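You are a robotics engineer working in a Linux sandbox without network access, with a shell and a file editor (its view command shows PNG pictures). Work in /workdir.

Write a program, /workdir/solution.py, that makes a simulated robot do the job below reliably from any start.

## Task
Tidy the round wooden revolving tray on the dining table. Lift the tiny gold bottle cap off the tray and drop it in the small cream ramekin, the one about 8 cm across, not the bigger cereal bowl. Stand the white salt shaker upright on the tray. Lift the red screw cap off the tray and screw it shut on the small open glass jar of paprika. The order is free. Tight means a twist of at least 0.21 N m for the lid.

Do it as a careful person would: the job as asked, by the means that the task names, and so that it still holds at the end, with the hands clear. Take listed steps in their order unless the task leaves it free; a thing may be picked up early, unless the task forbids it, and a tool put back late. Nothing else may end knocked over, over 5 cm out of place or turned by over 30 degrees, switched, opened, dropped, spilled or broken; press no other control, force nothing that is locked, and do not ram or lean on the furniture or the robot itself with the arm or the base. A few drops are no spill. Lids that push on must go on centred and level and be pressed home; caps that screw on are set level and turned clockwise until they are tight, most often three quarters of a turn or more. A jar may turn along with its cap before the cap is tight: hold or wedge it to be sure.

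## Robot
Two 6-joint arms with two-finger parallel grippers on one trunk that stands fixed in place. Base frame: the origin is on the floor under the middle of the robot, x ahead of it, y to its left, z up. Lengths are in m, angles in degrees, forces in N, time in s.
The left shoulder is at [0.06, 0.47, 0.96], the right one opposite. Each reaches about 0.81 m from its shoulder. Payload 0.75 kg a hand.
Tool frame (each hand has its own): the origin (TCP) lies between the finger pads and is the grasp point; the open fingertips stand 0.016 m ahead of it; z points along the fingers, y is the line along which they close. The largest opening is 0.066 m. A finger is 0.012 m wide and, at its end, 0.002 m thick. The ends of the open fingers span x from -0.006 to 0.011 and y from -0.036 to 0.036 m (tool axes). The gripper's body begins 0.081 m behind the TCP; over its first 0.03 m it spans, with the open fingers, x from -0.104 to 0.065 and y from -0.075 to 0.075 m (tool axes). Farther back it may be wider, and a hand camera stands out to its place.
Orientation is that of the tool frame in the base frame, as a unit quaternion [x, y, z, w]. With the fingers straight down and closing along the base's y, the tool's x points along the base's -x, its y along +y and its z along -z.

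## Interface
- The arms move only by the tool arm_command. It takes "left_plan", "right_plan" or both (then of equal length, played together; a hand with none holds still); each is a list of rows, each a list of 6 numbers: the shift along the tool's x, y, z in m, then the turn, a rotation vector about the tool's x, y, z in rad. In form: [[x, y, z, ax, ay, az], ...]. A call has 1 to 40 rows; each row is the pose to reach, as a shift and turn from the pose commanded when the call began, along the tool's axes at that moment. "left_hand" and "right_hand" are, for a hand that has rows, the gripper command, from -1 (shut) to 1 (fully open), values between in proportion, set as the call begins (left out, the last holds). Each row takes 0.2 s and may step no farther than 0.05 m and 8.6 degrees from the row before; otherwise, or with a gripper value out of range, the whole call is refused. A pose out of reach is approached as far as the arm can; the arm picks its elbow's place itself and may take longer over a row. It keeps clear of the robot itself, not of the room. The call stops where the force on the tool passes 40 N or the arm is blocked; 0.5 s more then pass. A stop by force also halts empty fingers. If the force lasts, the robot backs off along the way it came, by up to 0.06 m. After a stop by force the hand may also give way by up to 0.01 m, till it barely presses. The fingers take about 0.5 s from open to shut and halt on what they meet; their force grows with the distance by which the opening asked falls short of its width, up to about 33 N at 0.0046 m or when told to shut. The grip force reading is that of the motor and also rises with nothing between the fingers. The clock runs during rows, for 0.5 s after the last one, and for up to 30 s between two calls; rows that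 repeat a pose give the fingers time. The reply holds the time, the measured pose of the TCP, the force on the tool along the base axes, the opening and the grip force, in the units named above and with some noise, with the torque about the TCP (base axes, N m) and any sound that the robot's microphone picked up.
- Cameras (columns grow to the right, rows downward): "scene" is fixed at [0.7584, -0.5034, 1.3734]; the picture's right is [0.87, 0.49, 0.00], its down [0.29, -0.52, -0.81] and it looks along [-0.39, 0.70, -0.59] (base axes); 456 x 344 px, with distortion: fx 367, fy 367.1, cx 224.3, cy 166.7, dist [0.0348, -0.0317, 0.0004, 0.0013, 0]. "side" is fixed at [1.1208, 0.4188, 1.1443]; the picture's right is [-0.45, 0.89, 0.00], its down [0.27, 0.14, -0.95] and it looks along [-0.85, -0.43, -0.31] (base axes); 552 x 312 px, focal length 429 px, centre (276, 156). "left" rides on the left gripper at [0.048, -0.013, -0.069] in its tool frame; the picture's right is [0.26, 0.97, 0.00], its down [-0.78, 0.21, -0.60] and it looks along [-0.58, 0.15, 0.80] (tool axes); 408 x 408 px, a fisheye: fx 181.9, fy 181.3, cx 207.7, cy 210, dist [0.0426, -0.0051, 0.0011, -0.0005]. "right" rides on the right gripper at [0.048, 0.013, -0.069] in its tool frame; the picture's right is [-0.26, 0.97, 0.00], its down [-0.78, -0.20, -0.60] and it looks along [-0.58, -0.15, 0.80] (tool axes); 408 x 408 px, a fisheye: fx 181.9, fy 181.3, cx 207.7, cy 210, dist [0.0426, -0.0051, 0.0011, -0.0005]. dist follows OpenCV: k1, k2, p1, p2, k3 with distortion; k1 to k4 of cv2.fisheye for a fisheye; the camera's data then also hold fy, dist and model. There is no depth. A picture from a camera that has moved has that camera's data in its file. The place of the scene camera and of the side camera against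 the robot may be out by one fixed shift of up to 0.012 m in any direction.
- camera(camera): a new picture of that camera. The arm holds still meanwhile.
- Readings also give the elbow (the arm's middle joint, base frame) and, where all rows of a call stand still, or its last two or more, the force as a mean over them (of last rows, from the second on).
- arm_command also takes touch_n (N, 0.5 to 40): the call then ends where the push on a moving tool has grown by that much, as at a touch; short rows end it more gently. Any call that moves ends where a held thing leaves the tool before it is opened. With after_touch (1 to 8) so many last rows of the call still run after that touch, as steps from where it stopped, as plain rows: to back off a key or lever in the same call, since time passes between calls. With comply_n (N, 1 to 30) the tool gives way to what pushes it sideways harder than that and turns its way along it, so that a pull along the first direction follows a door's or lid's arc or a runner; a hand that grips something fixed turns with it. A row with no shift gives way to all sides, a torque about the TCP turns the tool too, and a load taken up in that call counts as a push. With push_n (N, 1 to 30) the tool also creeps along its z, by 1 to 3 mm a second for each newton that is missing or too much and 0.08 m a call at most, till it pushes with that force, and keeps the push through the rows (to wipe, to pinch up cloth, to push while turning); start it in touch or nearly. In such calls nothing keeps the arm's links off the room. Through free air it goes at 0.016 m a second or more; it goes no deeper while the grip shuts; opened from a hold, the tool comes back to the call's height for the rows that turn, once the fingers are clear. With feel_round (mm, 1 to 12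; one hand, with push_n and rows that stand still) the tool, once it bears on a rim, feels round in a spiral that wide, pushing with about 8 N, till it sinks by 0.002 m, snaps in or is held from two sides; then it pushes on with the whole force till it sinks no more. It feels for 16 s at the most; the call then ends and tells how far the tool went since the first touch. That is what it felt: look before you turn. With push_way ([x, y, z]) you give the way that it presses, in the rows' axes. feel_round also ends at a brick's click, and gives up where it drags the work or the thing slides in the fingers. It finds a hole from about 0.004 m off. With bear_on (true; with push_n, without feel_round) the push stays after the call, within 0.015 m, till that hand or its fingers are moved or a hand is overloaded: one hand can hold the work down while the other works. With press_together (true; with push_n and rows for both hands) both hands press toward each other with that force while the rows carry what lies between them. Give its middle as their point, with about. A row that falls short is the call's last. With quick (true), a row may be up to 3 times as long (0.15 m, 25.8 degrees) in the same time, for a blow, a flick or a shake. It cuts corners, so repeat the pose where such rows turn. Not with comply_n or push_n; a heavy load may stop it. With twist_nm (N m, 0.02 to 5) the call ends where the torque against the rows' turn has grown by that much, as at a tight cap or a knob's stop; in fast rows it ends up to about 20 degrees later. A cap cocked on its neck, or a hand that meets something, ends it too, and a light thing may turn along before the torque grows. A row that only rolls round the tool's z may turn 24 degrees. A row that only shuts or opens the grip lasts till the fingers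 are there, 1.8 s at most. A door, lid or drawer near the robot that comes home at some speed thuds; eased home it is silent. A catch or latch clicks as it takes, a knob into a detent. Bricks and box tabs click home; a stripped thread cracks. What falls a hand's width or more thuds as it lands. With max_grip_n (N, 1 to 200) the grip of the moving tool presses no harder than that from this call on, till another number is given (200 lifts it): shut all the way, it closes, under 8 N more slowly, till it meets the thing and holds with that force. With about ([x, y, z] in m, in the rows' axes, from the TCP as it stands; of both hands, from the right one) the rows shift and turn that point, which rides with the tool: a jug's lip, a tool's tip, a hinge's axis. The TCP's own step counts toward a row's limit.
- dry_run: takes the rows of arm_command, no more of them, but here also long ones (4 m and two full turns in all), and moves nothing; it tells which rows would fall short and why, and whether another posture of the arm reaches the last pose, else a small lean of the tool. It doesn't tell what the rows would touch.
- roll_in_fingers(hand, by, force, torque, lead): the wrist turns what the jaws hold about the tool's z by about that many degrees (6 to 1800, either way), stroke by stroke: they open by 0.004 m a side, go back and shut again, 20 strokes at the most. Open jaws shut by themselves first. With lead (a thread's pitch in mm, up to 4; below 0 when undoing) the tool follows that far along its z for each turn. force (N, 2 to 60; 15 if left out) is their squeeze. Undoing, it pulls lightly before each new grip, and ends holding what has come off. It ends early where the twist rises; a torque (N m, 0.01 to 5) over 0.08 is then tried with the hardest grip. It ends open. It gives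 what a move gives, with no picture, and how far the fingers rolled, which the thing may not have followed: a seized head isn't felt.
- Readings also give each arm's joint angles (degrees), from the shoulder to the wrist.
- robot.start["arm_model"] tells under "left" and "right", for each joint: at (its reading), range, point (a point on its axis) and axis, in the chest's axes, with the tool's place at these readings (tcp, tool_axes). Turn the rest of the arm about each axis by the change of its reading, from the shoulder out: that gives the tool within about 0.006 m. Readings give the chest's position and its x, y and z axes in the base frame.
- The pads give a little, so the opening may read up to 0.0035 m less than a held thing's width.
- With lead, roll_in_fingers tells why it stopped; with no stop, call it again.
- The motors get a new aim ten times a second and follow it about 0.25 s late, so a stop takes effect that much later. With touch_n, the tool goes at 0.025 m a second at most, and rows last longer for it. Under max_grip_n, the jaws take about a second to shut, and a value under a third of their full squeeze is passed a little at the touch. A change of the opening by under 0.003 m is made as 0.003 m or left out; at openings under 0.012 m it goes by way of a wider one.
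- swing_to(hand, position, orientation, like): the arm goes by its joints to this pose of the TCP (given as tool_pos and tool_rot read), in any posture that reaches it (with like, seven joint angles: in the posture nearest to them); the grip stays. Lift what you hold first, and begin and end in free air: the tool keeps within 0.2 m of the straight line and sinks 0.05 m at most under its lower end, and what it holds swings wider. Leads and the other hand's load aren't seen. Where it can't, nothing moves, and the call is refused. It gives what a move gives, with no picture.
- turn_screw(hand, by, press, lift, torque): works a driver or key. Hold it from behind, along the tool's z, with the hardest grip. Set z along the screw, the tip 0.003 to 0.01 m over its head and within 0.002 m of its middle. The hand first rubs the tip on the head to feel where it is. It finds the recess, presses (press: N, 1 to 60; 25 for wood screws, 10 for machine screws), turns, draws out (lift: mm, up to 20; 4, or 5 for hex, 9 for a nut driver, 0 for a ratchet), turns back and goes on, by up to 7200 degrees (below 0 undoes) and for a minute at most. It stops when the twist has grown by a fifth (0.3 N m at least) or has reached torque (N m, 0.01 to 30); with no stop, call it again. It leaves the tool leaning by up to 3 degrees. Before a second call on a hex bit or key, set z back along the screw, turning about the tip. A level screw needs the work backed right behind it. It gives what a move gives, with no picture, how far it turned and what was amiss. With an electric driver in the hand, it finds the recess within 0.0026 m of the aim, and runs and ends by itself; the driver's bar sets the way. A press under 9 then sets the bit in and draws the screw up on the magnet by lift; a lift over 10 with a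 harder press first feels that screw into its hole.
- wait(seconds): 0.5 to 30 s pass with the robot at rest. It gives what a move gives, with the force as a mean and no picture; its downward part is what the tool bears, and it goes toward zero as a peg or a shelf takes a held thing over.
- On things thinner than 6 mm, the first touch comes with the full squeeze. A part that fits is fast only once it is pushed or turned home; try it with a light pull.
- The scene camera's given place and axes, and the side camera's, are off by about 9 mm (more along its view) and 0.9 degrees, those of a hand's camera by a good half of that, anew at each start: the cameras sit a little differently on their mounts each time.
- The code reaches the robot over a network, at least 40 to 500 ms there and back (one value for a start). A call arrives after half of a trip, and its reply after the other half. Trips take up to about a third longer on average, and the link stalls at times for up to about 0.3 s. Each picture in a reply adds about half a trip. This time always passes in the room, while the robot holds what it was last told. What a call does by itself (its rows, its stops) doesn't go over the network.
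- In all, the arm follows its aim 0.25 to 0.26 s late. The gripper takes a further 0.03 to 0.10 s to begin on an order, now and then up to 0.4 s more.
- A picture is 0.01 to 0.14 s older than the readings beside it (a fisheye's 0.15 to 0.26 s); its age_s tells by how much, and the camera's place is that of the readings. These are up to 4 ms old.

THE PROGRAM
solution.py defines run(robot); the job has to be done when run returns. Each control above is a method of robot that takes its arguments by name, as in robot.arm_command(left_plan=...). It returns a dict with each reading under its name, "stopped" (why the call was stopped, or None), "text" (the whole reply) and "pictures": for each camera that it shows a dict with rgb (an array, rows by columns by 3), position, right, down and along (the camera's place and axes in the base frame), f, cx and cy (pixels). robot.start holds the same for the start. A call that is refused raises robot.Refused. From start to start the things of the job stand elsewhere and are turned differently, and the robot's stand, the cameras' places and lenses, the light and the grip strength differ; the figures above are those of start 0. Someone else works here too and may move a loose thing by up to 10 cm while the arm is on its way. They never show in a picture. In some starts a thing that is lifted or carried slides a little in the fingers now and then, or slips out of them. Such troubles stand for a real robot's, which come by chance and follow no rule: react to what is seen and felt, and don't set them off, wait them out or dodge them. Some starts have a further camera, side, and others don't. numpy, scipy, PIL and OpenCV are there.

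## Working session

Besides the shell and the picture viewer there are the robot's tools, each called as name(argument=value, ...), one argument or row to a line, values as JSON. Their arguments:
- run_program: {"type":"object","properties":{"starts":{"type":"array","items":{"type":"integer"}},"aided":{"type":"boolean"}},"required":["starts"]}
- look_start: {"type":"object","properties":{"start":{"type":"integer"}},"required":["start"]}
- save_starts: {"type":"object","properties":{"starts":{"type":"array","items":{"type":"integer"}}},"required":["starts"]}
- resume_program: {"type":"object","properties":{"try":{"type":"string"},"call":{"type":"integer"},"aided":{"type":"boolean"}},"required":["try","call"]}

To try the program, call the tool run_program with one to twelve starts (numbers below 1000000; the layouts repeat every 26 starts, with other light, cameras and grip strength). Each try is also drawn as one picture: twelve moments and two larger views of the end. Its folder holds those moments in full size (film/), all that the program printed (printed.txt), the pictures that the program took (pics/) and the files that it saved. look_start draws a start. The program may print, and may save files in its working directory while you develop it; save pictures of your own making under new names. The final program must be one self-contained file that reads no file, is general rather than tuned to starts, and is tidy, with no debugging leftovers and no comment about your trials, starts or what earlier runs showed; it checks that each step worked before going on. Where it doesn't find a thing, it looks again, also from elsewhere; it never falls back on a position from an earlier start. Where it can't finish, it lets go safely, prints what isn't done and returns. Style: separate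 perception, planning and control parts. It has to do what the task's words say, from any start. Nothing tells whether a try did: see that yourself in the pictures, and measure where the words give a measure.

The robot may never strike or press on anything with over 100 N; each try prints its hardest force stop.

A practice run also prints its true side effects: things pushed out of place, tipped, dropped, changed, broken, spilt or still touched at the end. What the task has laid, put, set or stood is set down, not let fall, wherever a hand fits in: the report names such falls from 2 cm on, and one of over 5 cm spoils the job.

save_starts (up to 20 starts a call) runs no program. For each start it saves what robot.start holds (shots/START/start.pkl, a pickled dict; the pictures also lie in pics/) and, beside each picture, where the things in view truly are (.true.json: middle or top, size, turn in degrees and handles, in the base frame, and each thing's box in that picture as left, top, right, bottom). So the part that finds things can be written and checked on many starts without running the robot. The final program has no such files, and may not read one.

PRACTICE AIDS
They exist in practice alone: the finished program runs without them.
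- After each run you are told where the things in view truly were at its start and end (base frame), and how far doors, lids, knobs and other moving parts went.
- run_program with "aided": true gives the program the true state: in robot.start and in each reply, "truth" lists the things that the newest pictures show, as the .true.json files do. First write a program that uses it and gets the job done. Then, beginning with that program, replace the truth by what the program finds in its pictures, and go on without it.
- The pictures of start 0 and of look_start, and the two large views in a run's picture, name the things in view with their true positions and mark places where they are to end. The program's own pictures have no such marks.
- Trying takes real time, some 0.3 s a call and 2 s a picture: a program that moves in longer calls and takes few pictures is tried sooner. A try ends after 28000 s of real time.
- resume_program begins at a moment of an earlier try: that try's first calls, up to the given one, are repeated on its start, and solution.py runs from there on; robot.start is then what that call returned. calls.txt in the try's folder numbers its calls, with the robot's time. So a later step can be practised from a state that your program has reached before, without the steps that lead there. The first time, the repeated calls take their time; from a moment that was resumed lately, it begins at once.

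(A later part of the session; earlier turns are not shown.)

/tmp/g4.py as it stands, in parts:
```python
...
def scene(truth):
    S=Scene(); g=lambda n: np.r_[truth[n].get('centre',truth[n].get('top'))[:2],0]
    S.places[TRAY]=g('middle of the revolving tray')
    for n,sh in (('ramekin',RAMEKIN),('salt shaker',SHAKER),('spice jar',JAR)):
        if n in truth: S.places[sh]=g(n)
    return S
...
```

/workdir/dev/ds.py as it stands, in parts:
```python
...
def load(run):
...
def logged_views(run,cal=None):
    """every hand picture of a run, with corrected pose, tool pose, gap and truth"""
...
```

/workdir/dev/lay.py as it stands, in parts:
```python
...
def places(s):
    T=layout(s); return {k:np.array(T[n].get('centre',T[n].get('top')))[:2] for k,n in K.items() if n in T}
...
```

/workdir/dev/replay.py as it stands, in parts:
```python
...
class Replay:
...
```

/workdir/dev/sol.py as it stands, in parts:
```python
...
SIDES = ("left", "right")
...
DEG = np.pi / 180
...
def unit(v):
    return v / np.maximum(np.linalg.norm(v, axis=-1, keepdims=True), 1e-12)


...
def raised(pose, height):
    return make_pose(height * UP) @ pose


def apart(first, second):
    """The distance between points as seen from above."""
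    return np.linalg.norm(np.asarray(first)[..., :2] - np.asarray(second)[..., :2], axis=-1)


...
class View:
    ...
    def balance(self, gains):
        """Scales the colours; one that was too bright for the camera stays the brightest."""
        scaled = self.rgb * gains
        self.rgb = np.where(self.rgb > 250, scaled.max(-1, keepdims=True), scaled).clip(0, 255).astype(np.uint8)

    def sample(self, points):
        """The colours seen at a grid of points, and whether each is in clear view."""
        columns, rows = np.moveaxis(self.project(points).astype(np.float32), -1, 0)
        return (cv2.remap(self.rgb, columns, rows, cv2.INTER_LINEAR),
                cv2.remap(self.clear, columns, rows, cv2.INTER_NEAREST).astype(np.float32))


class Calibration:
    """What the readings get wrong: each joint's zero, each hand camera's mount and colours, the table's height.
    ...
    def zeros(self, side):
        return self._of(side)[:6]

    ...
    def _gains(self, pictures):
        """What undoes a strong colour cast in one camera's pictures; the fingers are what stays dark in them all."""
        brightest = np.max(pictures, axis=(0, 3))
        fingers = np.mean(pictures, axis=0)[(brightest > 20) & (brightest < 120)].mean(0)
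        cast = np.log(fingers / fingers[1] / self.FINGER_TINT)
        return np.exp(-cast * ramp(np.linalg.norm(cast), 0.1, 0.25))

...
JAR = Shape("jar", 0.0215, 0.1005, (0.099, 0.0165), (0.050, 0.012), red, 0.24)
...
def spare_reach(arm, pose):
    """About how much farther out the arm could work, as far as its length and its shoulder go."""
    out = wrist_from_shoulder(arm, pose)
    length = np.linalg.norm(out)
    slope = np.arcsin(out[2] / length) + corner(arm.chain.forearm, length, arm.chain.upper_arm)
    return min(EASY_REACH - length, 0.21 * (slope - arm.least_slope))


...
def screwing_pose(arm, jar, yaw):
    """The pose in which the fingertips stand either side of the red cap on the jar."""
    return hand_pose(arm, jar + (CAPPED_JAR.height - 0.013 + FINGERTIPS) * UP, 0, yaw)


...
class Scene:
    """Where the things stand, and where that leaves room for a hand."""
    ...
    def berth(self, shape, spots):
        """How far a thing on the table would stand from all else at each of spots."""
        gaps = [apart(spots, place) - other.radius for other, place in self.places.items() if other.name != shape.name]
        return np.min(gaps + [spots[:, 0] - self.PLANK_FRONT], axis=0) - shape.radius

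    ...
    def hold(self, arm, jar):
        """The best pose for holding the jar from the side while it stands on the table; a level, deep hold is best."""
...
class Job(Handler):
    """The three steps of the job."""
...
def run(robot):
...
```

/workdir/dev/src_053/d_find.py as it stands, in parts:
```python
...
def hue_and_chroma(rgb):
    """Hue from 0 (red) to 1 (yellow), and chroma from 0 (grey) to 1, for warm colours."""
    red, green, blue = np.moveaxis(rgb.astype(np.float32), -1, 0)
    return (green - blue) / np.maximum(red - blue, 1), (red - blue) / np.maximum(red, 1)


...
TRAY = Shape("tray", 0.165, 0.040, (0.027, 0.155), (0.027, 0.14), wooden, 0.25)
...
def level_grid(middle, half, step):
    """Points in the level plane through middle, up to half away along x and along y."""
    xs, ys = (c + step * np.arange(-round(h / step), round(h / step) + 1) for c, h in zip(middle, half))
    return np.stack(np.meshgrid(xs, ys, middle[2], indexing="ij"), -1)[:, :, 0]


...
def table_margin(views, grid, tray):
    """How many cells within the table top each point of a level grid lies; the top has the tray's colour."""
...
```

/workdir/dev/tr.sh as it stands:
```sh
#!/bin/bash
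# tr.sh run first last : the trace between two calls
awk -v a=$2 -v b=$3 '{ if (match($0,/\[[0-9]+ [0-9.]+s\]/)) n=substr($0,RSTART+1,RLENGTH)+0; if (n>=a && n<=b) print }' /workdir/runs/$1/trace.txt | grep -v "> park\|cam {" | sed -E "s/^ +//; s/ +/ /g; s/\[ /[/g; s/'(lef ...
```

```bash
cd /workdir; dev/tr.sh 054_start255 100 150 170; cat dev/devsol.py | head -20; cat dev/harness.py 2>/dev/null | head -150; ls dev
```

```text
[100 161.7s] arm9 l p[270.6 251.6 71.6] t-0 y5 l0 F[-8 9 0] T-0.01 g41.0 
> land(left P[270.5 250.1 65.4])
[101 162.8s] arm2 l p[271.1 249.8 68.3] t0 y5 l0 F[-7 9 4] T0.06 g41.0 
[102 163.9s] arm2 l p[270.7 249.3 66.3] t0 y5 l0 F[1 -2 5] T-0.05 g41.0 
[103 165.1s] arm2 l p[270.8 249.4 65.4] t0 y5 l0 F[0 0 14] T0.08 g41.0 
[104 166.2s] arm2 l p[270.9 249.3 65.3] t0 y5 l0 F[0 2 23] T0.01 g41.0 
[105 167.1s] arm1 l p[270.9 249.2 65.5] t0 y5 l0 F[-4 3 -3] T0.05 g41.0 
[106 168.4s] arm2 {h: 1.0} l p[271.3 249.5 65.6] t0 y5 l1 F[-2 5 -2] T0.00 g66.0 
[107 170.3s] arm6 l p[270.3 248.7 125.7] t0 y5 l1 F[1 1 -10] T-0.01 g66.0 
= station(20) -> Choice(55 right t82 y10)
> flank_jar(Choice(55 right t82 y10))
[108 172.5s] arm4 l p[269.5 247.9 146.9] t0 y5 l1 F[1 0 -10] T-0.02 g66.0 
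[109 175.2s] arm10 l p[312. 455.1 332.1] t1 y0 l-1 F[1 -1 -9] T0.04 g66.0 
[110 176.4s] arm3 l p[308.7 467.2 330.7] t0 y0 l-1 F[12 0 5] T-0.04 g66.0 
[111 178.5s] swi {'hand': 'right'} r p[515. -203.6 281.8] t44 y-4 l-5 F[-12 -9 -2] T-0.07 g66.0 
[112 180.6s] swi {'hand': 'right'} r p[264. 174. 217.9] t80 y11 l0 F[-5 -15 5] T-0.03 g66.0 
[113 181.9s] arm2 {h: 0.82} r p[263.3 174.8 218.1] t81 y11 l-0 F[-6 -14 4] T-0.05 g60.0 
[114 183.9s] arm7 r p[260.7 176.5 113.4] t81 y11 l-0 F[-4 -14 9] T0.06 g60.0 
= lid_from_beside([270.6 249.1 89.5]) -> [-1.5 -0.5 -3. ]
[116 187.2s] arm8 r p[262.9 178.8 203.9] t80 y11 l0 F[1 0 -10] T-0.08 g60.0 
[117 189.3s] swi {'hand': 'right'} r p[521.1 -193.7 252.3] t41 y-2 l-7 F[14 10 -2] T0.04 g60.0 
[118 191.3s] swi {'hand': 'right'} r p[314.3 -469.8 324.1] t-1 y0 l-0 F[12 1 4] T-0.01 g60.0 
= flank_jar -> False
= station(30) -> None
TROUBLE in hold_jar(): there is no place where both hands get at the jar
> let_go(True)
[119 193.0s] arm1 r p[313.3 -470.9 325.3] t-1 y0 l-0 F[6 -1 -1] T-0.01 g60.0 
[120 194.1s] arm2 {h: 0.82} r p[313.3 -470.8 325.5] t-1 y0 l-1 F[6 -1 -1] T0.01 g60.0 
[121 196.0s] arm6 r p[312.5 -470.7 387.9] t0 y0 l-1 F[-10 -1 -10] T0.05 g60.0 
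[122 197.3s] arm2 {h: 1.0} r p[312.5 -471. 388.2] t0 y0 l-1 F[-8 0 -8] T-0.08 g66.0 
[123 198.6s] arm3 r p[306.8 -472.1 393.8] t1 y0 l-0 F[11 0 7] T-0.02 g66.0 
[124 200.5s] arm6 r p[310.2 -469. 330.8] t0 y-0 l-0 F[4 0 7] T-0.01 g66.0 
> close_jar()
> hold_jar()
= station(12) -> None
TROUBLE in hold_jar(): there is no place where both hands get at the jar
> let_go(True)
> close_jar()
> hold_jar()
= station(12) -> None
TROUBLE in hold_jar(): there is no place where both hands get at the jar
> let_go(True)
> close_jar()
> hold_jar()
= station(12) -> None
TROUBLE in hold_jar(): there is no place where both hands get at the jar
> let_go(True)
> close_jar()
> hold_jar()
= station(12) -> None
TROUBLE in hold_jar(): there is no place where both hands get at the jar
> let_go(True)
> close_jar()
> hold_jar()
= station(12) -> None
TROUBLE in hold_jar(): there is no place where both hands get at the jar
> let_go(True)
> close_jar()
> hold_jar()
= station(12) -> None
TROUBLE in hold_jar(): there is no place where both hands get at the jar
> let_go(True)
> close_jar()
> hold_jar()
= station(12) -> None
TROUBLE in hold_jar(): there is no place where both hands get at the jar
> let_go(True)
> close_jar()
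> hold_jar()
= station(12) -> None
TROUBLE in hold_jar(): there is no place where both hands get at the jar
> let_go(True)
> close_jar()
> hold_jar()
= station(12) -> None
TROUBLE in hold_jar(): there is no place where both hands get at the jar
> let_go(True)
> restore_jar()
> shift_jar([255.7 300. 0. ])
> pick(jar)
> approach(jar)
> choose([270.6 249.1 0. ])
= choose -> Choice(0 left t0 y-0)
[125 210.0s] arm9 l p[269.9 248.6 163.5] t-0 y1 l0 F[0 1 6] T-0.01 g66.0 
[126 211.3s] arm3 l p[270.1 248. 156. ] t-0 y-0 l-0 F[0 -1 7] T-0.03 g66.0 
= best_place(jar) -> ([271.6 249.1 0. ] 0.794) err [-0.4 1.1]
= approach -> Choice(0 left t0 y-0)
> straddle_tall(left jar P[271.6 249.1 66. ] 0.066)
[128 213.3s] arm4 l p[271.7 249.7 125.9] t-0 y-0 l-0 F[1 -2 6] T-0.01 g66.0 
> stays(jar)
= stays -> True
[130 214.9s] arm3 l p[271.5 250.2 106.8] t0 y0 l0 F[3 0 7] T-0.05 g66.0 
> stays(jar)
= stays -> True
[132 216.7s] arm4 l p[271.8 249.6 85.1] t-0 y-0 l0 F[2 -1 7] T-0.04 g66.0 
> stays(jar)
= stays -> True
[134 218.2s] arm3 l p[272.3 248.7 74. ] t-0 y-0 l0 F[1 -1 6] T-0.01 g66.0 
[135 219.5s] arm3 l p[270.9 249.4 66.4] t0 y-0 l-0 F[2 -3 8] T-0.10 g66.0 
[136 220.8s] arm2 {h: -1.0} l p[270.8 249.6 66.1] t0 y0 l-0 F[-1 -1 8] T-0.02 g41.3 
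= pick -> Choice(0 left t0 y-0)
[137 222.1s] arm3 l p[270.7 250.2 69.5] t-1 y1 l-0 F[0 1 -13] T0.04 g41.3 
[138 224.6s] arm9 l p[256. 300. 75.2] t0 y-5 l0 F[8 -9 -7] T0.08 g41.3 
> land(left P[254.8 300.5 66.1])
[139 225.8s] arm2 l p[254.9 301.5 72.9] t0 y-5 l0 F[1 -1 7] T0.05 g41.3 
[140 226.8s] arm2 l p[254.3 302. 70.1] t-0 y-5 l-0 F[-1 -1 5] T0.03 g41.3 
[141 227.9s] arm2 l p[255.3 301.3 66.8] t0 y-5 l-0 F[1 -3 6] T0.01 g41.3 
[142 229.1s] arm2 l p[255.5 301.2 66.1] t0 y-5 l-0 F[1 -2 14] T-0.10 g41.3 
[143 229.9s] arm1 l p[255.6 301.3 66.2] t0 y-5 l-0 F[-1 -4 -2] T-0.02 g41.3 
[144 231.2s] arm2 {h: 1.0} l p[256.1 301.5 66.3] t0 y-5 l-0 F[-3 0 -4] T0.10 g66.0 
[145 232.9s] arm5 l p[256.5 301.3 126. ] t1 y-5 l0 F[1 0 -11] T-0.08 g66.0 
> stands(jar [255.7 300. 0. ] 0.030)
> look_round(jar)
[146 234.8s] arm6 l p[254.6 300.9 199.2] t1 y-5 l-0 F[2 -1 -10] T-0.00 g66.0 
[147 236.1s] arm3 l p[255.2 299.9 198.1] t-0 y-0 l-0 F[-8 6 -4] T-0.04 g66.0 
= best_place(jar) -> ([255.5 301.6 0. ] 0.813) err [-1.5 1.6]
= look_round -> True
= stands -> True
> drop_cap()
> fetch(bottle cap 42)
> choose([504. 222. 27.])
= choose -> Choice(0 left t0 y-0)
> pick(bottle cap)
> approach(bottle cap)
> choose([504. 222. 27.])
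= choose -> Choice(0 left t0 y-0)
[149 240.9s] arm9 l p[504.3 222.1 131.6] t-1 y0 l-0 F[-13 6 1] T-0.05 g66.0 
= best_place(bottle cap) -> ([500. 223. 27.] 0.714) err [-4. 4.]
import sys; sys.path.insert(0,'/workdir/dev')
import sol, tracer
def run(robot):
    tracer.traced(sol,robot)
__pycache__
beside.py
build.sh
captest.py
colours.py
crop.py
devsol.py
ds.py
ed.py
edge.pkl
epi.py
errfit.py
exp.py
exp2.py
exp3.py
exp4.py
exp5.py
exp6.py
exp7.py
fallen.py
geo.py
h2.py
h3.py
holdmap.py
jt.py
kin0.py
lag.py
lag2.py
lay.py
lib0.py
mont.py
ortho.py
pecks.py
plantest.py
ram.pkl
rec.py
replay.py
rescuetest.py
rimtest.py
s1.png
s2.png
seats.py
sfm.py
sfm_005_start1.pkl
sfm_005_start28.pkl
sfm_005_start7.pkl
sheet.py
sol.py
sol_019.py
sol_020.py
src
src_020
src_026
src_034
src_038
src_041
src_044
src_048
src_051
src_053
study.py
summary.py
surv.pkl
survey2.py
survtest.py
tl.py
tr.sh
tracer.py
verdict.py
```

View /workdir/runs/054_start255/film.png

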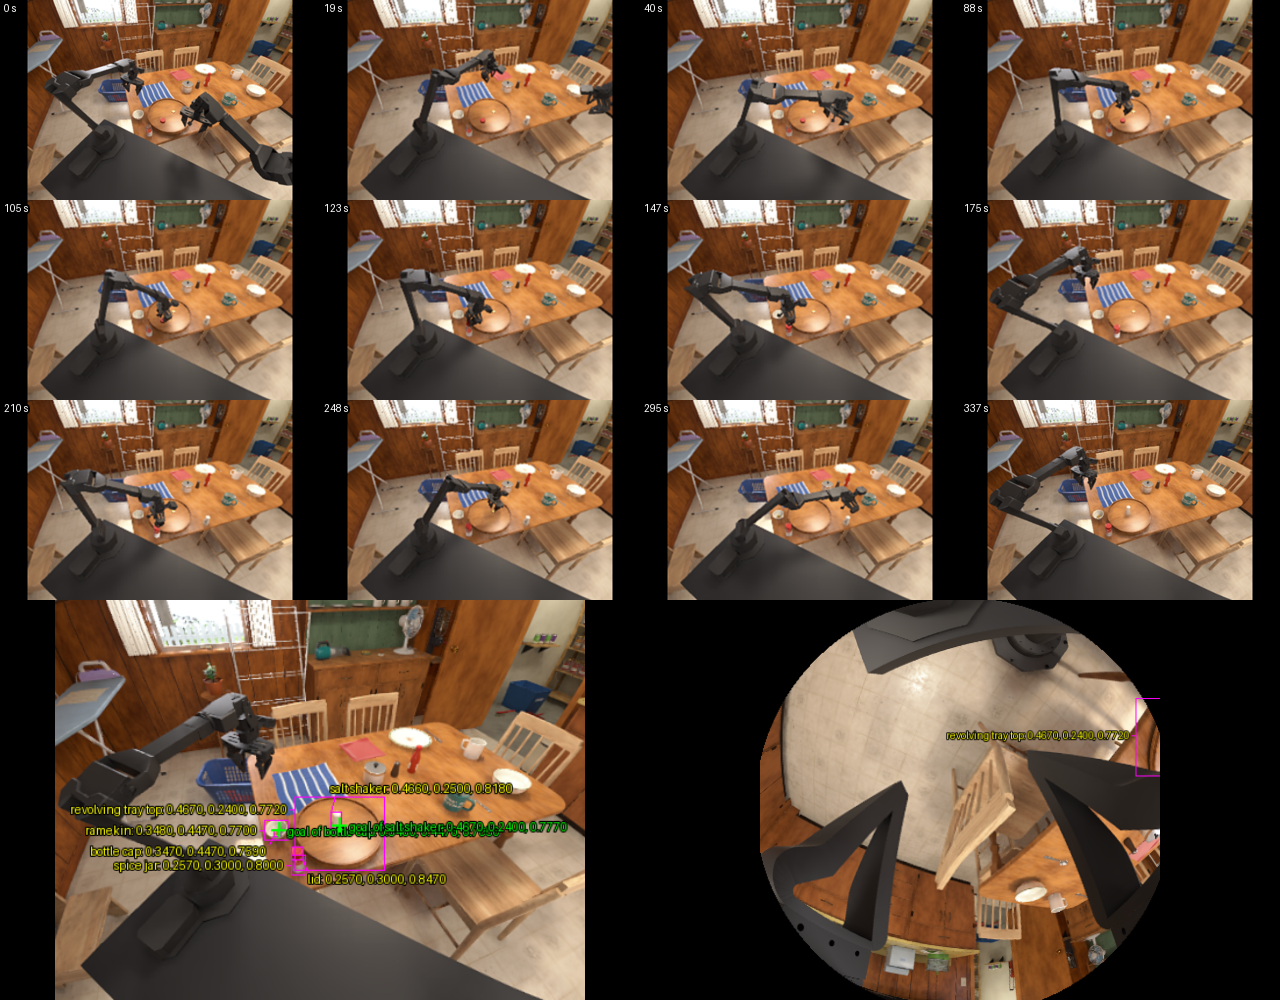

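```bash
cd /workdir/dev; cat tracer.py; cat replay.py; cat holdmap.py; grep -n "class Calibration" -A125 src/c_cam.py
```

```text
"""dev only: wraps the program with a call log and a trace"""
import sys,pickle,functools,traceback,copy,time
sys.path.insert(0,'/workdir/dev')
import numpy as np
np.set_printoptions(precision=1,suppress=True,linewidth=220)
K={'tray':'middle of the revolving tray','bottle cap':'bottle cap','red cap':'lid','jar':'spice jar','capped jar':'spice jar','ramekin':'ramekin','salt shaker':'salt shaker'}
class Rec:
    def __init__(s,robot,out):
        s.r=robot; s.start=robot.start; s.Refused=robot.Refused; s.log=[('start',{},robot.start)]; s.truth={}; s.seen(robot.start); s.out=out; s.t=0; s.job=None; s.extra=[]
    def seen(s,r):
        for t in r.get('truth') or []: s.truth[t['name']]=t
    def __getattr__(s,n):
        f=getattr(s.r,n)
        def g(**kw):
            try: r=f(**kw)
            except Exception as e:
                s.out('  ! %s refused: %s'%(n,e)); raise
            s.log.append((n,kw,r)); s.seen(r); s.t=r.get('time',s.t)
            s.extra.append((len(s.log)-1,dict(copy.deepcopy(s.job.rig.calibration.length_errors),level=copy.deepcopy(s.job.rig.calibration.level_errors)) if s.job else {}))
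            o=[]
            for side in ('left','right'):
                if side+'_plan' in kw or kw.get('hand')==side:
                    try:
                        a=s.job.rig.arms[side]; s.job.rig.readings.update(r); P=a.pose; st=s.S.stance(a,P)
                        o.append('%s p%s t%.0f y%.0f l%.0f F%s T%.2f g%.1f'%(side[0],P[:3,3]*1000,*(st[3:]/s.S.DEG),np.round(r[side+'_force']).astype(int),a.twist,a.gap*1000))
                    except Exception as e: o.append(repr(e))
            opts={k:v for k,v in kw.items() if not k.endswith('_plan')}
            rows=max([len(v) for k,v in kw.items() if k.endswith('_plan')],default=0)
            notes=[(k,v) for k,v in r.items() if 'reach' in k or 'sound' in k or 'heard' in k]
            s.out('  [%d %.1fs] %s%s %s %s %s %s'%(len(s.log)-1,s.t,n[:3],rows or '',{k:(round(v,2) if isinstance(v,float) else v) for k,v in opts.items() if not isinstance(v,list)} or '',' | '.join(o),('STOP '+r['stopped'][:90]) if r.get('stopped') else '',notes or ''))
            return r
        return g
def show(S,v):
    if isinstance(v,S.Shape): return v.name
    if isinstance(v,S.Arm): return v.side
    if isinstance(v,S.Choice): return 'Choice(%.0f %s t%.0f y%.0f)'%(v.cost,v.arm.side,*(S.stance(v.arm,v.pose)[3:5]/S.DEG))
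    if isinstance(v,np.ndarray) and v.shape==(4,4): return 'P'+str(v[:3,3]*1000)
    if isinstance(v,np.ndarray) and v.shape==(3,): return str(v*1000)
    if isinstance(v,(float,np.floating)): return '%.3f'%v
    if isinstance(v,tuple) and not hasattr(v,'_fields'): return '('+' '.join(show(S,x) for x in v)+')'
    if isinstance(v,(bool,np.bool_,int,str,type(None))): return str(v)
    return '.'
def traced(S,robot,main=None):
    f=open('trace.txt','w'); depth=[0]
    def out(t): f.write(' '*depth[0]+t+'\n'); f.flush()
    rec=Rec(robot,out); rec.S=S
    def wrap(owner,name,quiet=False):
        g=getattr(owner,name)
        @functools.wraps(g)
        def h(*a,**k):
            t='%s(%s)'%(name,' '.join(x for x in (show(S,x) for x in a) if x!='.'))
            if not quiet: out('> '+t); depth[0]+=1
            try: r=g(*a,**k)
            except S.Trouble as e:
                if not quiet: depth[0]-=1
                if not getattr(e,'told',0): e.told=1; out('TROUBLE in %s: %s'%(t,e)); rec.nt=getattr(rec,'__dict__').get('nt',0)+1; rec.nt<=6 and print('[%d] T: %s'%(len(rec.log)-1,str(e)[:100]))
                raise
            if not quiet: depth[0]-=1
            if quiet or r is not None:
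                extra=''
                if name=='best_place':
                    tr=rec.truth.get(K.get(a[1].name)); t='best_place(%s)'%a[1].name
                    if tr and r[0] is not None: extra=' err %s'%((r[0][:2]-np.array(tr.get('centre',tr.get('top')))[:2])*1000)
                out('= %s -> %s%s'%(t if quiet else name,show(S,r),extra))
            return r
        setattr(owner,name,h)
    for c in (S.Handler,S.Job):
        for n,g in list(vars(c).items()):
            if callable(g) and not isinstance(g,staticmethod) and not n.startswith('_') and n not in ('other','placed','whereabouts','spot','note','tray_angle','travel','park','withdraw'): wrap(c,n)
    wrap(S.Scene,'best_place',True); wrap(S.Scene,'best_side_place',True); wrap(S.Scene,'rescue',True); wrap(S.Scene,'station',True); wrap(S.Calibration,'fit',True)
    for n in getattr(S,'TRACE',('jar_axis','lid_from_above','lid_from_beside','cap_shows_in','screwing_stroke','pinpoint')):
        if hasattr(S,n): wrap(S,n,True)
    init=S.Job.__init__
    def init2(self,r): rec.job=self; init(self,r)
    S.Job.__init__=init2
    try: (main or S.run)(rec)
    except Exception: out(traceback.format_exc()); print(traceback.format_exc()[-350:])
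    finally:
        print('calls',len(rec.log),'pics',sum(n=='camera' for n,_,_ in rec.log),'time %.0f'%rec.t)
        j=rec.job
        pickle.dump(dict(log=rec.log,extra=rec.extra,values=j.rig.calibration.values,places={k.name:v for k,v in j.scene.places.items()}),open('log.pkl','wb'))
import sys,pickle,importlib; sys.path.insert(0,'/workdir/dev')
import numpy as np
class Done(BaseException): pass
class Replay:
    class Refused(Exception): pass
    def __init__(s,run,upto=10**9):
        s.log=pickle.load(open(f'/workdir/runs/{run}/log.pkl','rb'))['log']; s.start=s.log[0][2]; s.i=0; s.upto=upto
    def __getattr__(s,n):
        def g(**kw):
            s.i+=1
            if s.i>=min(len(s.log),s.upto+1): raise Done()
            assert s.log[s.i][0]==n,(s.i,n,s.log[s.i][0])
            return s.log[s.i][2]
        return g
from plantest import *
def hmap(s):
    j=job_for(s); S=j.scene; jar=S.places[JAR]; del S.places[LID]; del S.places[JAR]; S.places[CAPPED_JAR]=jar
    print('layout',s,'jar',jar[:2].round(3))
    ys=np.arange(0.30,-0.20,-0.01); print('     '+''.join('%3d'%round(y*100) for y in ys))
    for x in np.arange(0.42,0.205,-0.01):
        row=''
        for y in ys:
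            p=np.array([x,y,0.]); c='  .'
            if apart(S.standing_room,p).min()>0.008: c='   '
            elif S.jar_room(p[None])[0]<=0.011: c='  #'
            else:
                best=None; why='  s'
                for arm,holder in itertools.permutations(j.arms):
                    if spare_reach(arm, raised(screwing_pose(arm, p, 0), 0.01))>0.004:
                        why='  .'
                        h=S.hold(holder,p)
                        if h and (not best or h.cost<best.cost): best=h
                c=why if not best else '%s%2d'%(best.arm.side[0],min(best.cost,99))
            row+=c
        print('%.2f '%x+row)
for s in map(int,sys.argv[1:]): hmap(s)
75:class Calibration:
76-    """What the readings get wrong: each joint's zero, each hand camera's mount and colours, the table's height.
77-
78-    Features matched between the hand cameras' pictures must be seen along rays that meet, and
79-    those on the table top must meet in one level plane.
80-    """
81-
82-    SPREAD = np.r_[np.tile([2 * DEG] * 6 + [0.004] * 3 + [0.35 * DEG] * 3, 2), 0.01]
83-    USUAL_TABLE_HEIGHT = 0.75
84-    FINGER_TINT = np.array([1.18, 1.0, 0.92])    # dark grey in warm light
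85-
86-    def __init__(self, chains):
87-        self.chains = chains
88-        self.values = np.zeros(len(self.SPREAD))
89-        self.gains = dict.fromkeys(SIDES, 1.0)                      # of each hand camera's colours
90-        self.length_errors = dict.fromkeys(SIDES, 0.0)              # how much longer each hand has proved by touch
91-        self.level_errors = {side: np.zeros(3) for side in SIDES}   # how far off each is reckoned when it is held level
92-
93-    def _of(self, side):
94-        return self.values[12 * SIDES.index(side):][:12]
95-
96-    def zeros(self, side):
97-        return self._of(side)[:6]
98-
99-    @property
100-    def table(self):
101-        """The table frame's origin in the base frame."""
102-        return (self.USUAL_TABLE_HEIGHT + self.values[-1]) * UP
103-
104-    def felt(self, side, error):
105-        """Takes in that the fingertips, at a touch, were reckoned too high by error."""
106-        self.length_errors[side] = np.clip(self.length_errors[side] + error, -0.012, 0.012)
107-
108-    def _shift(self, side, pose):
109-        return self.table + self.level_errors[side] * (1 - pose[2, 2] ** 2)
110-
111-    def _hand_pose(self, side, angles):
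112-        pose = self.chains[side].forward(angles + self.zeros(side))[0]
113-        return make_pose(-self._shift(side, pose)) @ pose
114-
115-    def tool_pose(self, side, angles):
116-        return self._hand_pose(side, angles) @ make_pose(self.length_errors[side] * UP)
117-
118-    def chain_pose(self, side, pose):
119-        """Where the arm's chain ends, in the base frame, when the tool truly stands at pose."""
120-        return make_pose(self._shift(side, pose)) @ pose @ make_pose(-self.length_errors[side] * UP)
121-
122-    def camera_pose(self, side, angles, read_pose):
123-        mount = inverse(self.chains[side].forward(angles)[0]) @ read_pose
124-        return self._hand_pose(side, angles) @ nudged(mount, self._of(side)[6:])
125-
126-    def fit(self, shots):
127-        """Fits to shots, a list of (side, joint angles, view as read); gives the agreeing matches' count."""
128-        self.gains = {side: self._gains([view.rgb for own, _, view in shots if own == side]) for side in SIDES}
129-        features = [self._features(view) for _, _, view in shots]
130-        for gate, scales in ((0.2, (0.06, 0.04, 0.02, 0.01, 0.006, 0.004, 0.003)), (0.02, (0.003,) + (0.002,) * 5)):
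131-            matches = self._match(features, self._poses(shots), gate)
132-            for scale in scales:
133-                self._improve(shots, matches, scale, with_table=gate < 0.1)
134-        return int((np.abs(self._misfit(shots, matches)[0]) < 0.004).sum())
135-
136-    def _gains(self, pictures):
137-        """What undoes a strong colour cast in one camera's pictures; the fingers are what stays dark in them all."""
138-        brightest = np.max(pictures, axis=(0, 3))
139-        fingers = np.mean(pictures, axis=0)[(brightest > 20) & (brightest < 120)].mean(0)
140-        cast = np.log(fingers / fingers[1] / self.FINGER_TINT)
141-        return np.exp(-cast * ramp(np.linalg.norm(cast), 0.1, 0.25))
142-
143-    def _poses(self, shots):
144-        return np.array([self.camera_pose(side, angles, view.pose) for side, angles, view in shots])
145-
146-    @staticmethod
147-    def _features(view):
148-        lit = (cv2.medianBlur(view.rgb.max(2), 9) > 60).astype(np.uint8)
149-        sift = cv2.SIFT_create(1200, contrastThreshold=0.008, edgeThreshold=8, enable_precise_upscale=True)
150-        points, looks = sift.detectAndCompute(cv2.cvtColor(view.rgb, cv2.COLOR_RGB2GRAY),
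151-                                              cv2.erode(lit, np.ones((7, 7), np.uint8)))
152-        if len(points) < 2:
153-            return np.zeros((0, 3)), np.zeros((0, 128))
154-        return view.bearings([p.pt for p in points]), np.sqrt(looks / looks.sum(1, keepdims=True))
155-
156-    @staticmethod
157-    def _match(features, poses, gate):
158-        found = [np.zeros((0, 8))]
159-        for i, j in itertools.combinations(range(len(poses)), 2):
160-            (rays_i, looks_i), (rays_j, looks_j) = features[i], features[j]
161-            if not (len(rays_i) and len(rays_j)):
162-                continue
163-            planes = unit(np.cross(rays_i @ poses[i, :3, :3].T, poses[j, :3, 3] - poses[i, :3, 3]))
164-            unlike = np.sqrt(np.maximum(0, 2 - 2 * looks_i @ looks_j.T))
165-            unlike[np.abs(planes @ poses[j, :3, :3] @ rays_j.T) > gate] = 9
166-            best, second = np.partition(unlike, 1, axis=1)[:, :2].T
167-            mate = unlike.argmin(1)
168-            keep = (best < 0.8 * second) & (best < 0.45) & (unlike.argmin(0)[mate] == np.arange(len(mate)))
169-            keep &= np.linalg.norm(rays_i - rays_j[mate], axis=1) > 0.02    # else it rides with the hand
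170-            found.append(np.c_[np.tile([i, j], (keep.sum(), 1)), rays_i[keep], rays_j[mate[keep]]])
171-        return np.vstack(found)
172-
173-    def _misfit(self, shots, matches):
174-        """For each match, as angles: by how much its rays miss each other, and miss on the table top."""
175-        poses = self._poses(shots)
176-        first, second = poses[matches[:, 0].astype(int)], poses[matches[:, 1].astype(int)]
177-        u = np.einsum("nij,nj->ni", first[:, :3, :3], matches[:, 2:5])
178-        v = np.einsum("nij,nj->ni", second[:, :3, :3], matches[:, 5:8])
179-        base = second[:, :3, 3] - first[:, :3, 3]
180-        across_u, across_v = np.cross(base, u), np.cross(base, v)
181-        miss = (across_u * v).sum(1) / np.sqrt((across_u ** 2 + across_v ** 2).sum(1) + 1e-12)
182-        on_table = u * (first[:, 2, 3] / np.maximum(-u[:, 2], 1e-3))[:, None]
183-        along = (np.cross(unit(on_table - base), v) * unit(across_u)).sum(1) / 2
184-        return miss, np.where((u[:, 2] < -0.5) & (v[:, 2] < -0.5), along, 1.0)
185-
186-    def _improve(self, shots, matches, scale, with_table):
187-        misfit = np.concatenate(self._misfit(shots, matches))
188-        weight = 1 / (1 + (misfit / scale) ** 2) ** 2
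189-        weight[len(matches):] *= weight[:len(matches)] * with_table
190-        weight /= (3 * scale) ** 2
191-        slopes = np.zeros((len(misfit), len(self.values)))
192-        for k in range(len(self.values)):
193-            self.values[k] += 1e-6
194-            slopes[:, k] = (np.concatenate(self._misfit(shots, matches)) - misfit) / 1e-6
195-            self.values[k] -= 1e-6
196-        normal = slopes.T @ (slopes * weight[:, None]) + np.diag(self.SPREAD ** -2)
197-        self.values -= np.linalg.solve(normal, slopes.T @ (weight * misfit) + self.values / self.SPREAD ** 2)
198-
199-
```

```bash
cd /workdir/dev; cat > /tmp/hm.py <<'EOF'
import sys,pickle; sys.path.insert(0,'/workdir/dev')
from replay import *
import sol
from sol import *
np.set_printoptions(precision=1,suppress=True,linewidth=220)
def state(run,upto):
    r=Replay(run,upto); box={}
    init=Job.__init__
    def init2(s,rr): box['j']=s; init(s,rr)
    Job.__init__=init2
    try: sol.run(r)
    except Done: pass
    Job.__init__=init
    return box['j']
def hmap(j):
    S=j.scene
    ys=np.arange(0.32,0.08,-0.01); print('     '+''.join('%3d'%round(y*100) for y in ys))
    for x in np.arange(0.36,0.205,-0.01):
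        row=''
        for y in ys:
            p=np.array([x,y,0.]); c='  .'
            ok=apart(S.standing_room,p).min()<0.008
            if S.berth(JAR,p[None])[0]<=0.011: c='  #'
            else:
                best=None; why='  s'
                for arm,holder in itertools.permutations(j.arms):
                    if spare_reach(arm, raised(screwing_pose(arm, p, 0), 0.01))>0.004:
                        why='  .' if ok else '   '
                        h=S.hold(holder,p)
                        if h and (not best or h.cost<best.cost): best=h
                c=why if not best else '%s%2d'%(best.arm.side[0] if ok else '-',min(best.cost,99))
            row+=c
        print('%.2f '%x+row)
if __name__=='__main__':
    j=state(sys.argv[1],int(sys.argv[2]))
    j.rig.robot=None
    pickle.dump(dict(values=j.rig.calibration.values,places={k.name:v for k,v in j.scene.places.items()},room=j.scene.standing_room,level=j.rig.calibration.level_errors,length=j.rig.calibration.length_errors),open('/tmp/st_%s.pkl'%sys.argv[1],'wb'))
    print({k.name:v*1000 for k,v in j.scene.places.items()}); print(j.rig.calibration.zeros('right')/DEG, j.rig.calibration.table, j.rig.calibration.level_errors)
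    hmap(j)
    j.rig.calibration.level_errors['right']*=0
    hmap(j)
EOF
time python3 /tmp/hm.py 054_start255 124
```

```text
Not done: the red cap is not screwed shut on the jar, because there is no place where both hands get at the jar.
{'tray': array([470., 242.,   0.]), 'bottle cap': array([504., 222.,  27.]), 'ramekin': array([346., 448.,   0.]), 'salt shaker': array([532., -28.,   0.]), 'jar': array([270.6, 249.1,   0. ])}
[-0.  -0.   0.   0.8 -0.5  2.4] [0.  0.  0.8] {'left': array([0., 0., 0.]), 'right': array([-0., -0., -0.])}
      32 31 30 29 28 27 26 25 24 23 22 21 20 19 18 17 16 15 14 13 12 11 10  9
0.36   #  #  #  #  #  #  #  #  #  #  #  #  #  #  #  #  #  #  #  #  #  #  #  #
0.35   #  #  #  #  #  #  #  #  #  #  #  #  #  #  #  #  #  #  #  #  #  #  #  #
0.34   #  #  #  #  #  #  #  #  #  #  #  #  #  #  #  #  #  #  #  #  #  #  #- 5
0.33   #  #  #  #  #  #  #  #  #  #  #  #  #  #  #  #  #  #  #  #  #  #- 5- 5
0.32   #  #  #  #  #  #  #  #  #  #  #  #  #  #  #  #  #  #  #  #  #- 6- 6- 6
0.31   #  #  #  #  #  #  #  #  #  #  #  #  #  #  #  #  #  #  #  #- 6- 6- 6- 6
0.30   #  #  #  #  #  #  #  #  #  #  #  #  #  #  #  #  #  #- 6- 6- 6- 6- 6- 6
0.29   #  #  #  #  #  #  #  #  #  #  #  #  #  #  #  #- 9- 6- 6- 6- 6- 6- 6- 6
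0.28   .  .  .  #  #  #  #  #  #  #  #  #  #  #-13-12- 7- 7- 7- 7- 7- 7- 7- 7
0.27   .  .  .  .  .  .  .  .-43-32-28-25-25-17-13- 7- 7- 7- 7- 7- 7- 7- 7- 7
0.26   .  .  .  .  .  .  .   -48-36-28-26-22-15- 9- 8- 8- 8- 8- 8- 8- 8- 8- 8
0.25   .  .  .  .  .  .      -60-44-32-22-18- 9- 8- 8- 8- 8- 8- 8- 8- 8- 9- 9
0.24   .  .  .  .                  -36-26-16-11- 9- 9- 9- 9- 9- 9- 9- 9- 9- 9
0.23   .  .  .                        -41-32-26-19-14-12-10-10-10-10-10-11-11
0.22   .  .                              -58-47-42-40-36-35-35-35-35-35-35-35
0.21   #  #  #  #  #  #  #  #  #  #  #  #  #  #  #  #  #  #  #  #  #  #  #  #
      32 31 30 29 28 27 26 25 24 23 22 21 20 19 18 17 16 15 14 13 12 11 10  9
0.36   #  #  #  #  #  #  #  #  #  #  #  #  #  #  #  #  #  #  #  #  #  #  #  #
0.35   #  #  #  #  #  #  #  #  #  #  #  #  #  #  #  #  #  #  #  #  #  #  #  #
0.34   #  #  #  #  #  #  #  #  #  #  #  #  #  #  #  #  #  #  #  #  #  #  #- 5
0.33   #  #  #  #  #  #  #  #  #  #  #  #  #  #  #  #  #  #  #  #  #  #- 5- 5
0.32   #  #  #  #  #  #  #  #  #  #  #  #  #  #  #  #  #  #  #  #  #- 6- 6- 6
0.31   #  #  #  #  #  #  #  #  #  #  #  #  #  #  #  #  #  #  #  #- 6- 6- 6- 6
0.30   #  #  #  #  #  #  #  #  #  #  #  #  #  #  #  #  #  #- 6- 6- 6- 6- 6- 6
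0.29   #  #  #  #  #  #  #  #  #  #  #  #  #  #  #  #- 9- 6- 6- 6- 6- 6- 6- 6
0.28   .  .  .  #  #  #  #  #  #  #  #  #  #  #-13-12- 7- 7- 7- 7- 7- 7- 7- 7
0.27   .  .  .  .  .  .  .r57-40-31-28-25-25-17- 9- 7- 7- 7- 7- 7- 7- 7- 7- 7
0.26   .  .  .  .  .  .  .   -43-34-27-26-22-10- 9- 8- 8- 8- 8- 8- 8- 8- 8- 8
0.25   .  .  .  .  .  .      -55-41-31-21-13- 9- 8- 8- 8- 8- 8- 8- 8- 8- 8- 8
0.24   .  .  .  .               -54-31-22-16-11- 9- 9- 9- 9- 9- 9- 9- 9- 9- 9
0.23   .  .  .                        -35-26-21-14-10-11-10-10-10-10-10-10-10
0.22   .  .                           -54-48-43-36-35-31-31-30-30-30-30-30-30
0.21   #  #  #  #  #  #  #  #  #  #  #  #  #  #  #  #  #  #  #  #  #  #  #  #
real	0m54.154s
user	0m58.003s
sys	0m1.660s
```

```bash
cd /workdir/dev; grep -n "def table_margin" -B2 -A32 src/d_find.py; grep -n "def level_grid" -A10 src/d_find.py; cat ortho.py | head -40
```

```text
264-
265-
266:def table_margin(views, grid, tray):
267-    """How many cells within the table top each point of a level grid lies; the top has the tray's colour."""
268-    chromas = []
269-    for view in views:
270-        rgb, clear = view.sample(grid)
271-        counts = (clear > 0) & (unit(view.eye - grid)[..., 2] > 0.6) & (rgb.max(-1) > 70)
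272-        chromas.append(np.ma.masked_array(hue_and_chroma(rgb)[1], ~counts))
273-    chroma, on_tray = np.ma.median(np.ma.array(chromas), axis=0).filled(0), apart(grid, tray) < TRAY.radius
274-    top = (chroma > 0.8 * np.median(chroma[on_tray])).astype(np.uint8)
275-    top = cv2.morphologyEx(top, cv2.MORPH_CLOSE, np.ones((5, 5)))
276-    cv2.drawContours(top, cv2.findContours(top, cv2.RETR_EXTERNAL, cv2.CHAIN_APPROX_SIMPLE)[0], -1, 1, cv2.FILLED)
277-    return cv2.distanceTransform(within_long_edges(top, on_tray), cv2.DIST_L2, 5)
278-
279-
280-def cap_shows_in(view, ramekin):
281-    """Whether the bottle cap shows in the ramekin: by its gold or, where glare makes it white, by its outline."""
282-    grid = level_grid(ramekin + RAMEKIN.height * UP, (0.04, 0.04), 0.0007)
283-    rgb, clear = view.sample(grid)
284-    chroma = hue_and_chroma(rgb)[1][(apart(grid, ramekin) < 0.033) & (clear > 0)]
285-    gold = len(chroma) and np.mean(chroma > np.median(chroma) + 0.3) > 0.02
286-    return bool(gold or score_places(CAP, [view], ramekin + 0.006 * UP, (0.018, 0.018), 0.001)[1].max() > 0.5)
287-
288-
81:def level_grid(middle, half, step):
82-    """Points in the level plane through middle, up to half away along x and along y."""
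83-    xs, ys = (c + step * np.arange(-round(h / step), round(h / step) + 1) for c, h in zip(middle, half))
84-    return np.stack(np.meshgrid(xs, ys, middle[2], indexing="ij"), -1)[:, :, 0]
85-
86-
87-def score_places(shape, views, middle, half, step):
88-    """A grid of places for the thing's foot, and how well its edge and patch show at each, up to 1."""
89-    count = int(shape.edge[1] / step) + 4
90-    offsets = step * (np.arange(-count, count + 1)[:, None] + 1j * np.arange(-count, count + 1))
91-    ring = np.exp(-0.5 * ((np.abs(offsets) - shape.edge[1]) / (0.5 * step + 0.0002)) ** 2)
from ds import *
import sys
out=[]
for run in sys.argv[2:]:
    D=load(run); g=level_grid(np.array([0.42,0.1,0.0]),(0.3,0.42),0.002); ims=[];ws=[]
    for v in D['survey']:
        rgb,c=v.sample(g); d=v.eye-g; w=c*(unit(d)[...,2]>0.55)*(rgb.max(-1)>70)
        ims.append(np.where(w[...,None]>0,rgb,np.nan))
    import warnings; warnings.simplefilter('ignore')
    im=np.nan_to_num(np.nanmedian(np.array(ims,np.float32),0)).astype(np.uint8)[::-1,::-1,::-1].copy()
    px=lambda p:(int((0.52-p[1])/0.002),int((0.72-p[0])/0.002))
    cv2.line(im,px((0.185,-1)),px((0.185,1)),(255,0,0),1)
    for r in (0.70,0.76): cv2.circle(im,px((0.06,-0.47)),int(r/0.002),(0,255,0),1)
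    t=D['truth']['spice jar']['centre']; cv2.circle(im,px(t),11,(0,0,255),1)
    cv2.putText(im,'L%d'%(int(run.split('start')[1])%26),(5,20),0,0.7,(255,255,255),2); out.append(im)
while len(out)%3: out.append(out[0]*0)
cv2.imwrite(sys.argv[1],np.vstack([np.hstack(out[i:i+3]) for i in range(0,len(out),3)]))
```

```bash
cd /workdir/dev; grep -n "def within_long_edges" -A22 src/d_find.py; cat > /tmp/tm.py <<'EOF'
import sys,pickle; sys.path.insert(0,'/workdir/dev')
from ds import *
import warnings; warnings.simplefilter('ignore')
def survey_views(run):
    D=pickle.load(open(f'/workdir/runs/{run}/log.pkl','rb')); 
    vs=logged_views(run)[:22]
    cal=Calibration({}); 
    g={s:cal._gains([v.rgb for v in vs if v.side==s]) for s in SIDES}
    for v in vs: v.balance(g[v.side])
    return vs,D
def picture(run):
    vs,D=survey_views(run); tray=D['places']['tray']
    for v in vs:
        if 'middle of the revolving tray' in v.truth: tray=np.r_[v.truth['middle of the revolving tray'].get('centre',v.truth['middle of the revolving tray'].get('top'))[:2],0]
    grid=level_grid(Scene.MIDDLE,Scene.HALF,0.005)
    ims=[];chromas=[]
    for v in vs:
        rgb,c=v.sample(grid); w=(c>0)&(unit(v.eye-grid)[...,2]>0.6)&(rgb.max(-1)>70)
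        ims.append(np.where(w[...,None],rgb,np.nan)); chromas.append(np.where(w,hue_and_chroma(rgb)[1],np.nan))
    im=np.nan_to_num(np.nanmedian(np.array(ims,np.float32),0)).astype(np.uint8)[...,::-1].copy()
    ch=np.nan_to_num(np.nanmedian(chromas,0)); ref=np.median(ch[apart(grid,tray)<TRAY.radius])
    m=table_margin(vs,grid,tray)
    a=im.copy(); b=cv2.applyColorMap(np.clip(ch/ref*170,0,255).astype(np.uint8),cv2.COLORMAP_JET); c=im.copy(); c[m==0]//=3; c[0.005*m>JAR.radius+0.013,1]=255
    return np.vstack([cv2.resize(x[:110,60:][::-1,::-1],None,fx=2.4,fy=2.4,interpolation=cv2.INTER_NEAREST) for x in (a,b,c)])
if __name__=='__main__':
    cv2.imwrite('/tmp/v1.png',np.hstack([picture(r) for r in sys.argv[1:]]))
EOF
rm -f /tmp/v1.png; ls -d ../runs/0[345]*_start* | awk -F'start' '{ if ($2%26==21) print }'; python3 /tmp/tm.py 054_start255
```

```text
253:def within_long_edges(top, tray):
254-    """A map of the table top without what a long straight edge parts from the tray's map, such as a chair's seat."""
255-    cells = np.moveaxis(np.indices(top.shape), 0, -1)
256-    border = cells[top > cv2.erode(top, np.ones((3, 3)), iterations=2)]
257-    kept = top.copy()
258-    for normal in spokes(np.arange(0, 360) * DEG)[:, :2]:
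259-        depths, counts = np.unique(np.round(border @ normal), return_counts=True)
260-        beyond = cells @ normal > depths[counts.argmax()] + 2
261-        if counts.max() > 75 and tray[beyond].sum() < 0.2 * tray.sum() and top[beyond].sum() < 0.3 * top.sum():
262-            kept[beyond] = 0
263-    return kept
264-
265-
266-def table_margin(views, grid, tray):
267-    """How many cells within the table top each point of a level grid lies; the top has the tray's colour."""
268-    chromas = []
269-    for view in views:
270-        rgb, clear = view.sample(grid)
271-        counts = (clear > 0) & (unit(view.eye - grid)[..., 2] > 0.6) & (rgb.max(-1) > 70)
272-        chromas.append(np.ma.masked_array(hue_and_chroma(rgb)[1], ~counts))
273-    chroma, on_tray = np.ma.median(np.ma.array(chromas), axis=0).filled(0), apart(grid, tray) < TRAY.radius
274-    top = (chroma > 0.8 * np.median(chroma[on_tray])).astype(np.uint8)
275-    top = cv2.morphologyEx(top, cv2.MORPH_CLOSE, np.ones((5, 5)))
../runs/031_start21
../runs/040_start203
../runs/045_start229
../runs/047_start229
../runs/048_start229
../runs/054_start255
```

```bash
cd /workdir/dev; rm -f /tmp/v1.png; python3 /tmp/tm.py 054_start255 048_start229 040_start203
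```

```text
(no output)
```

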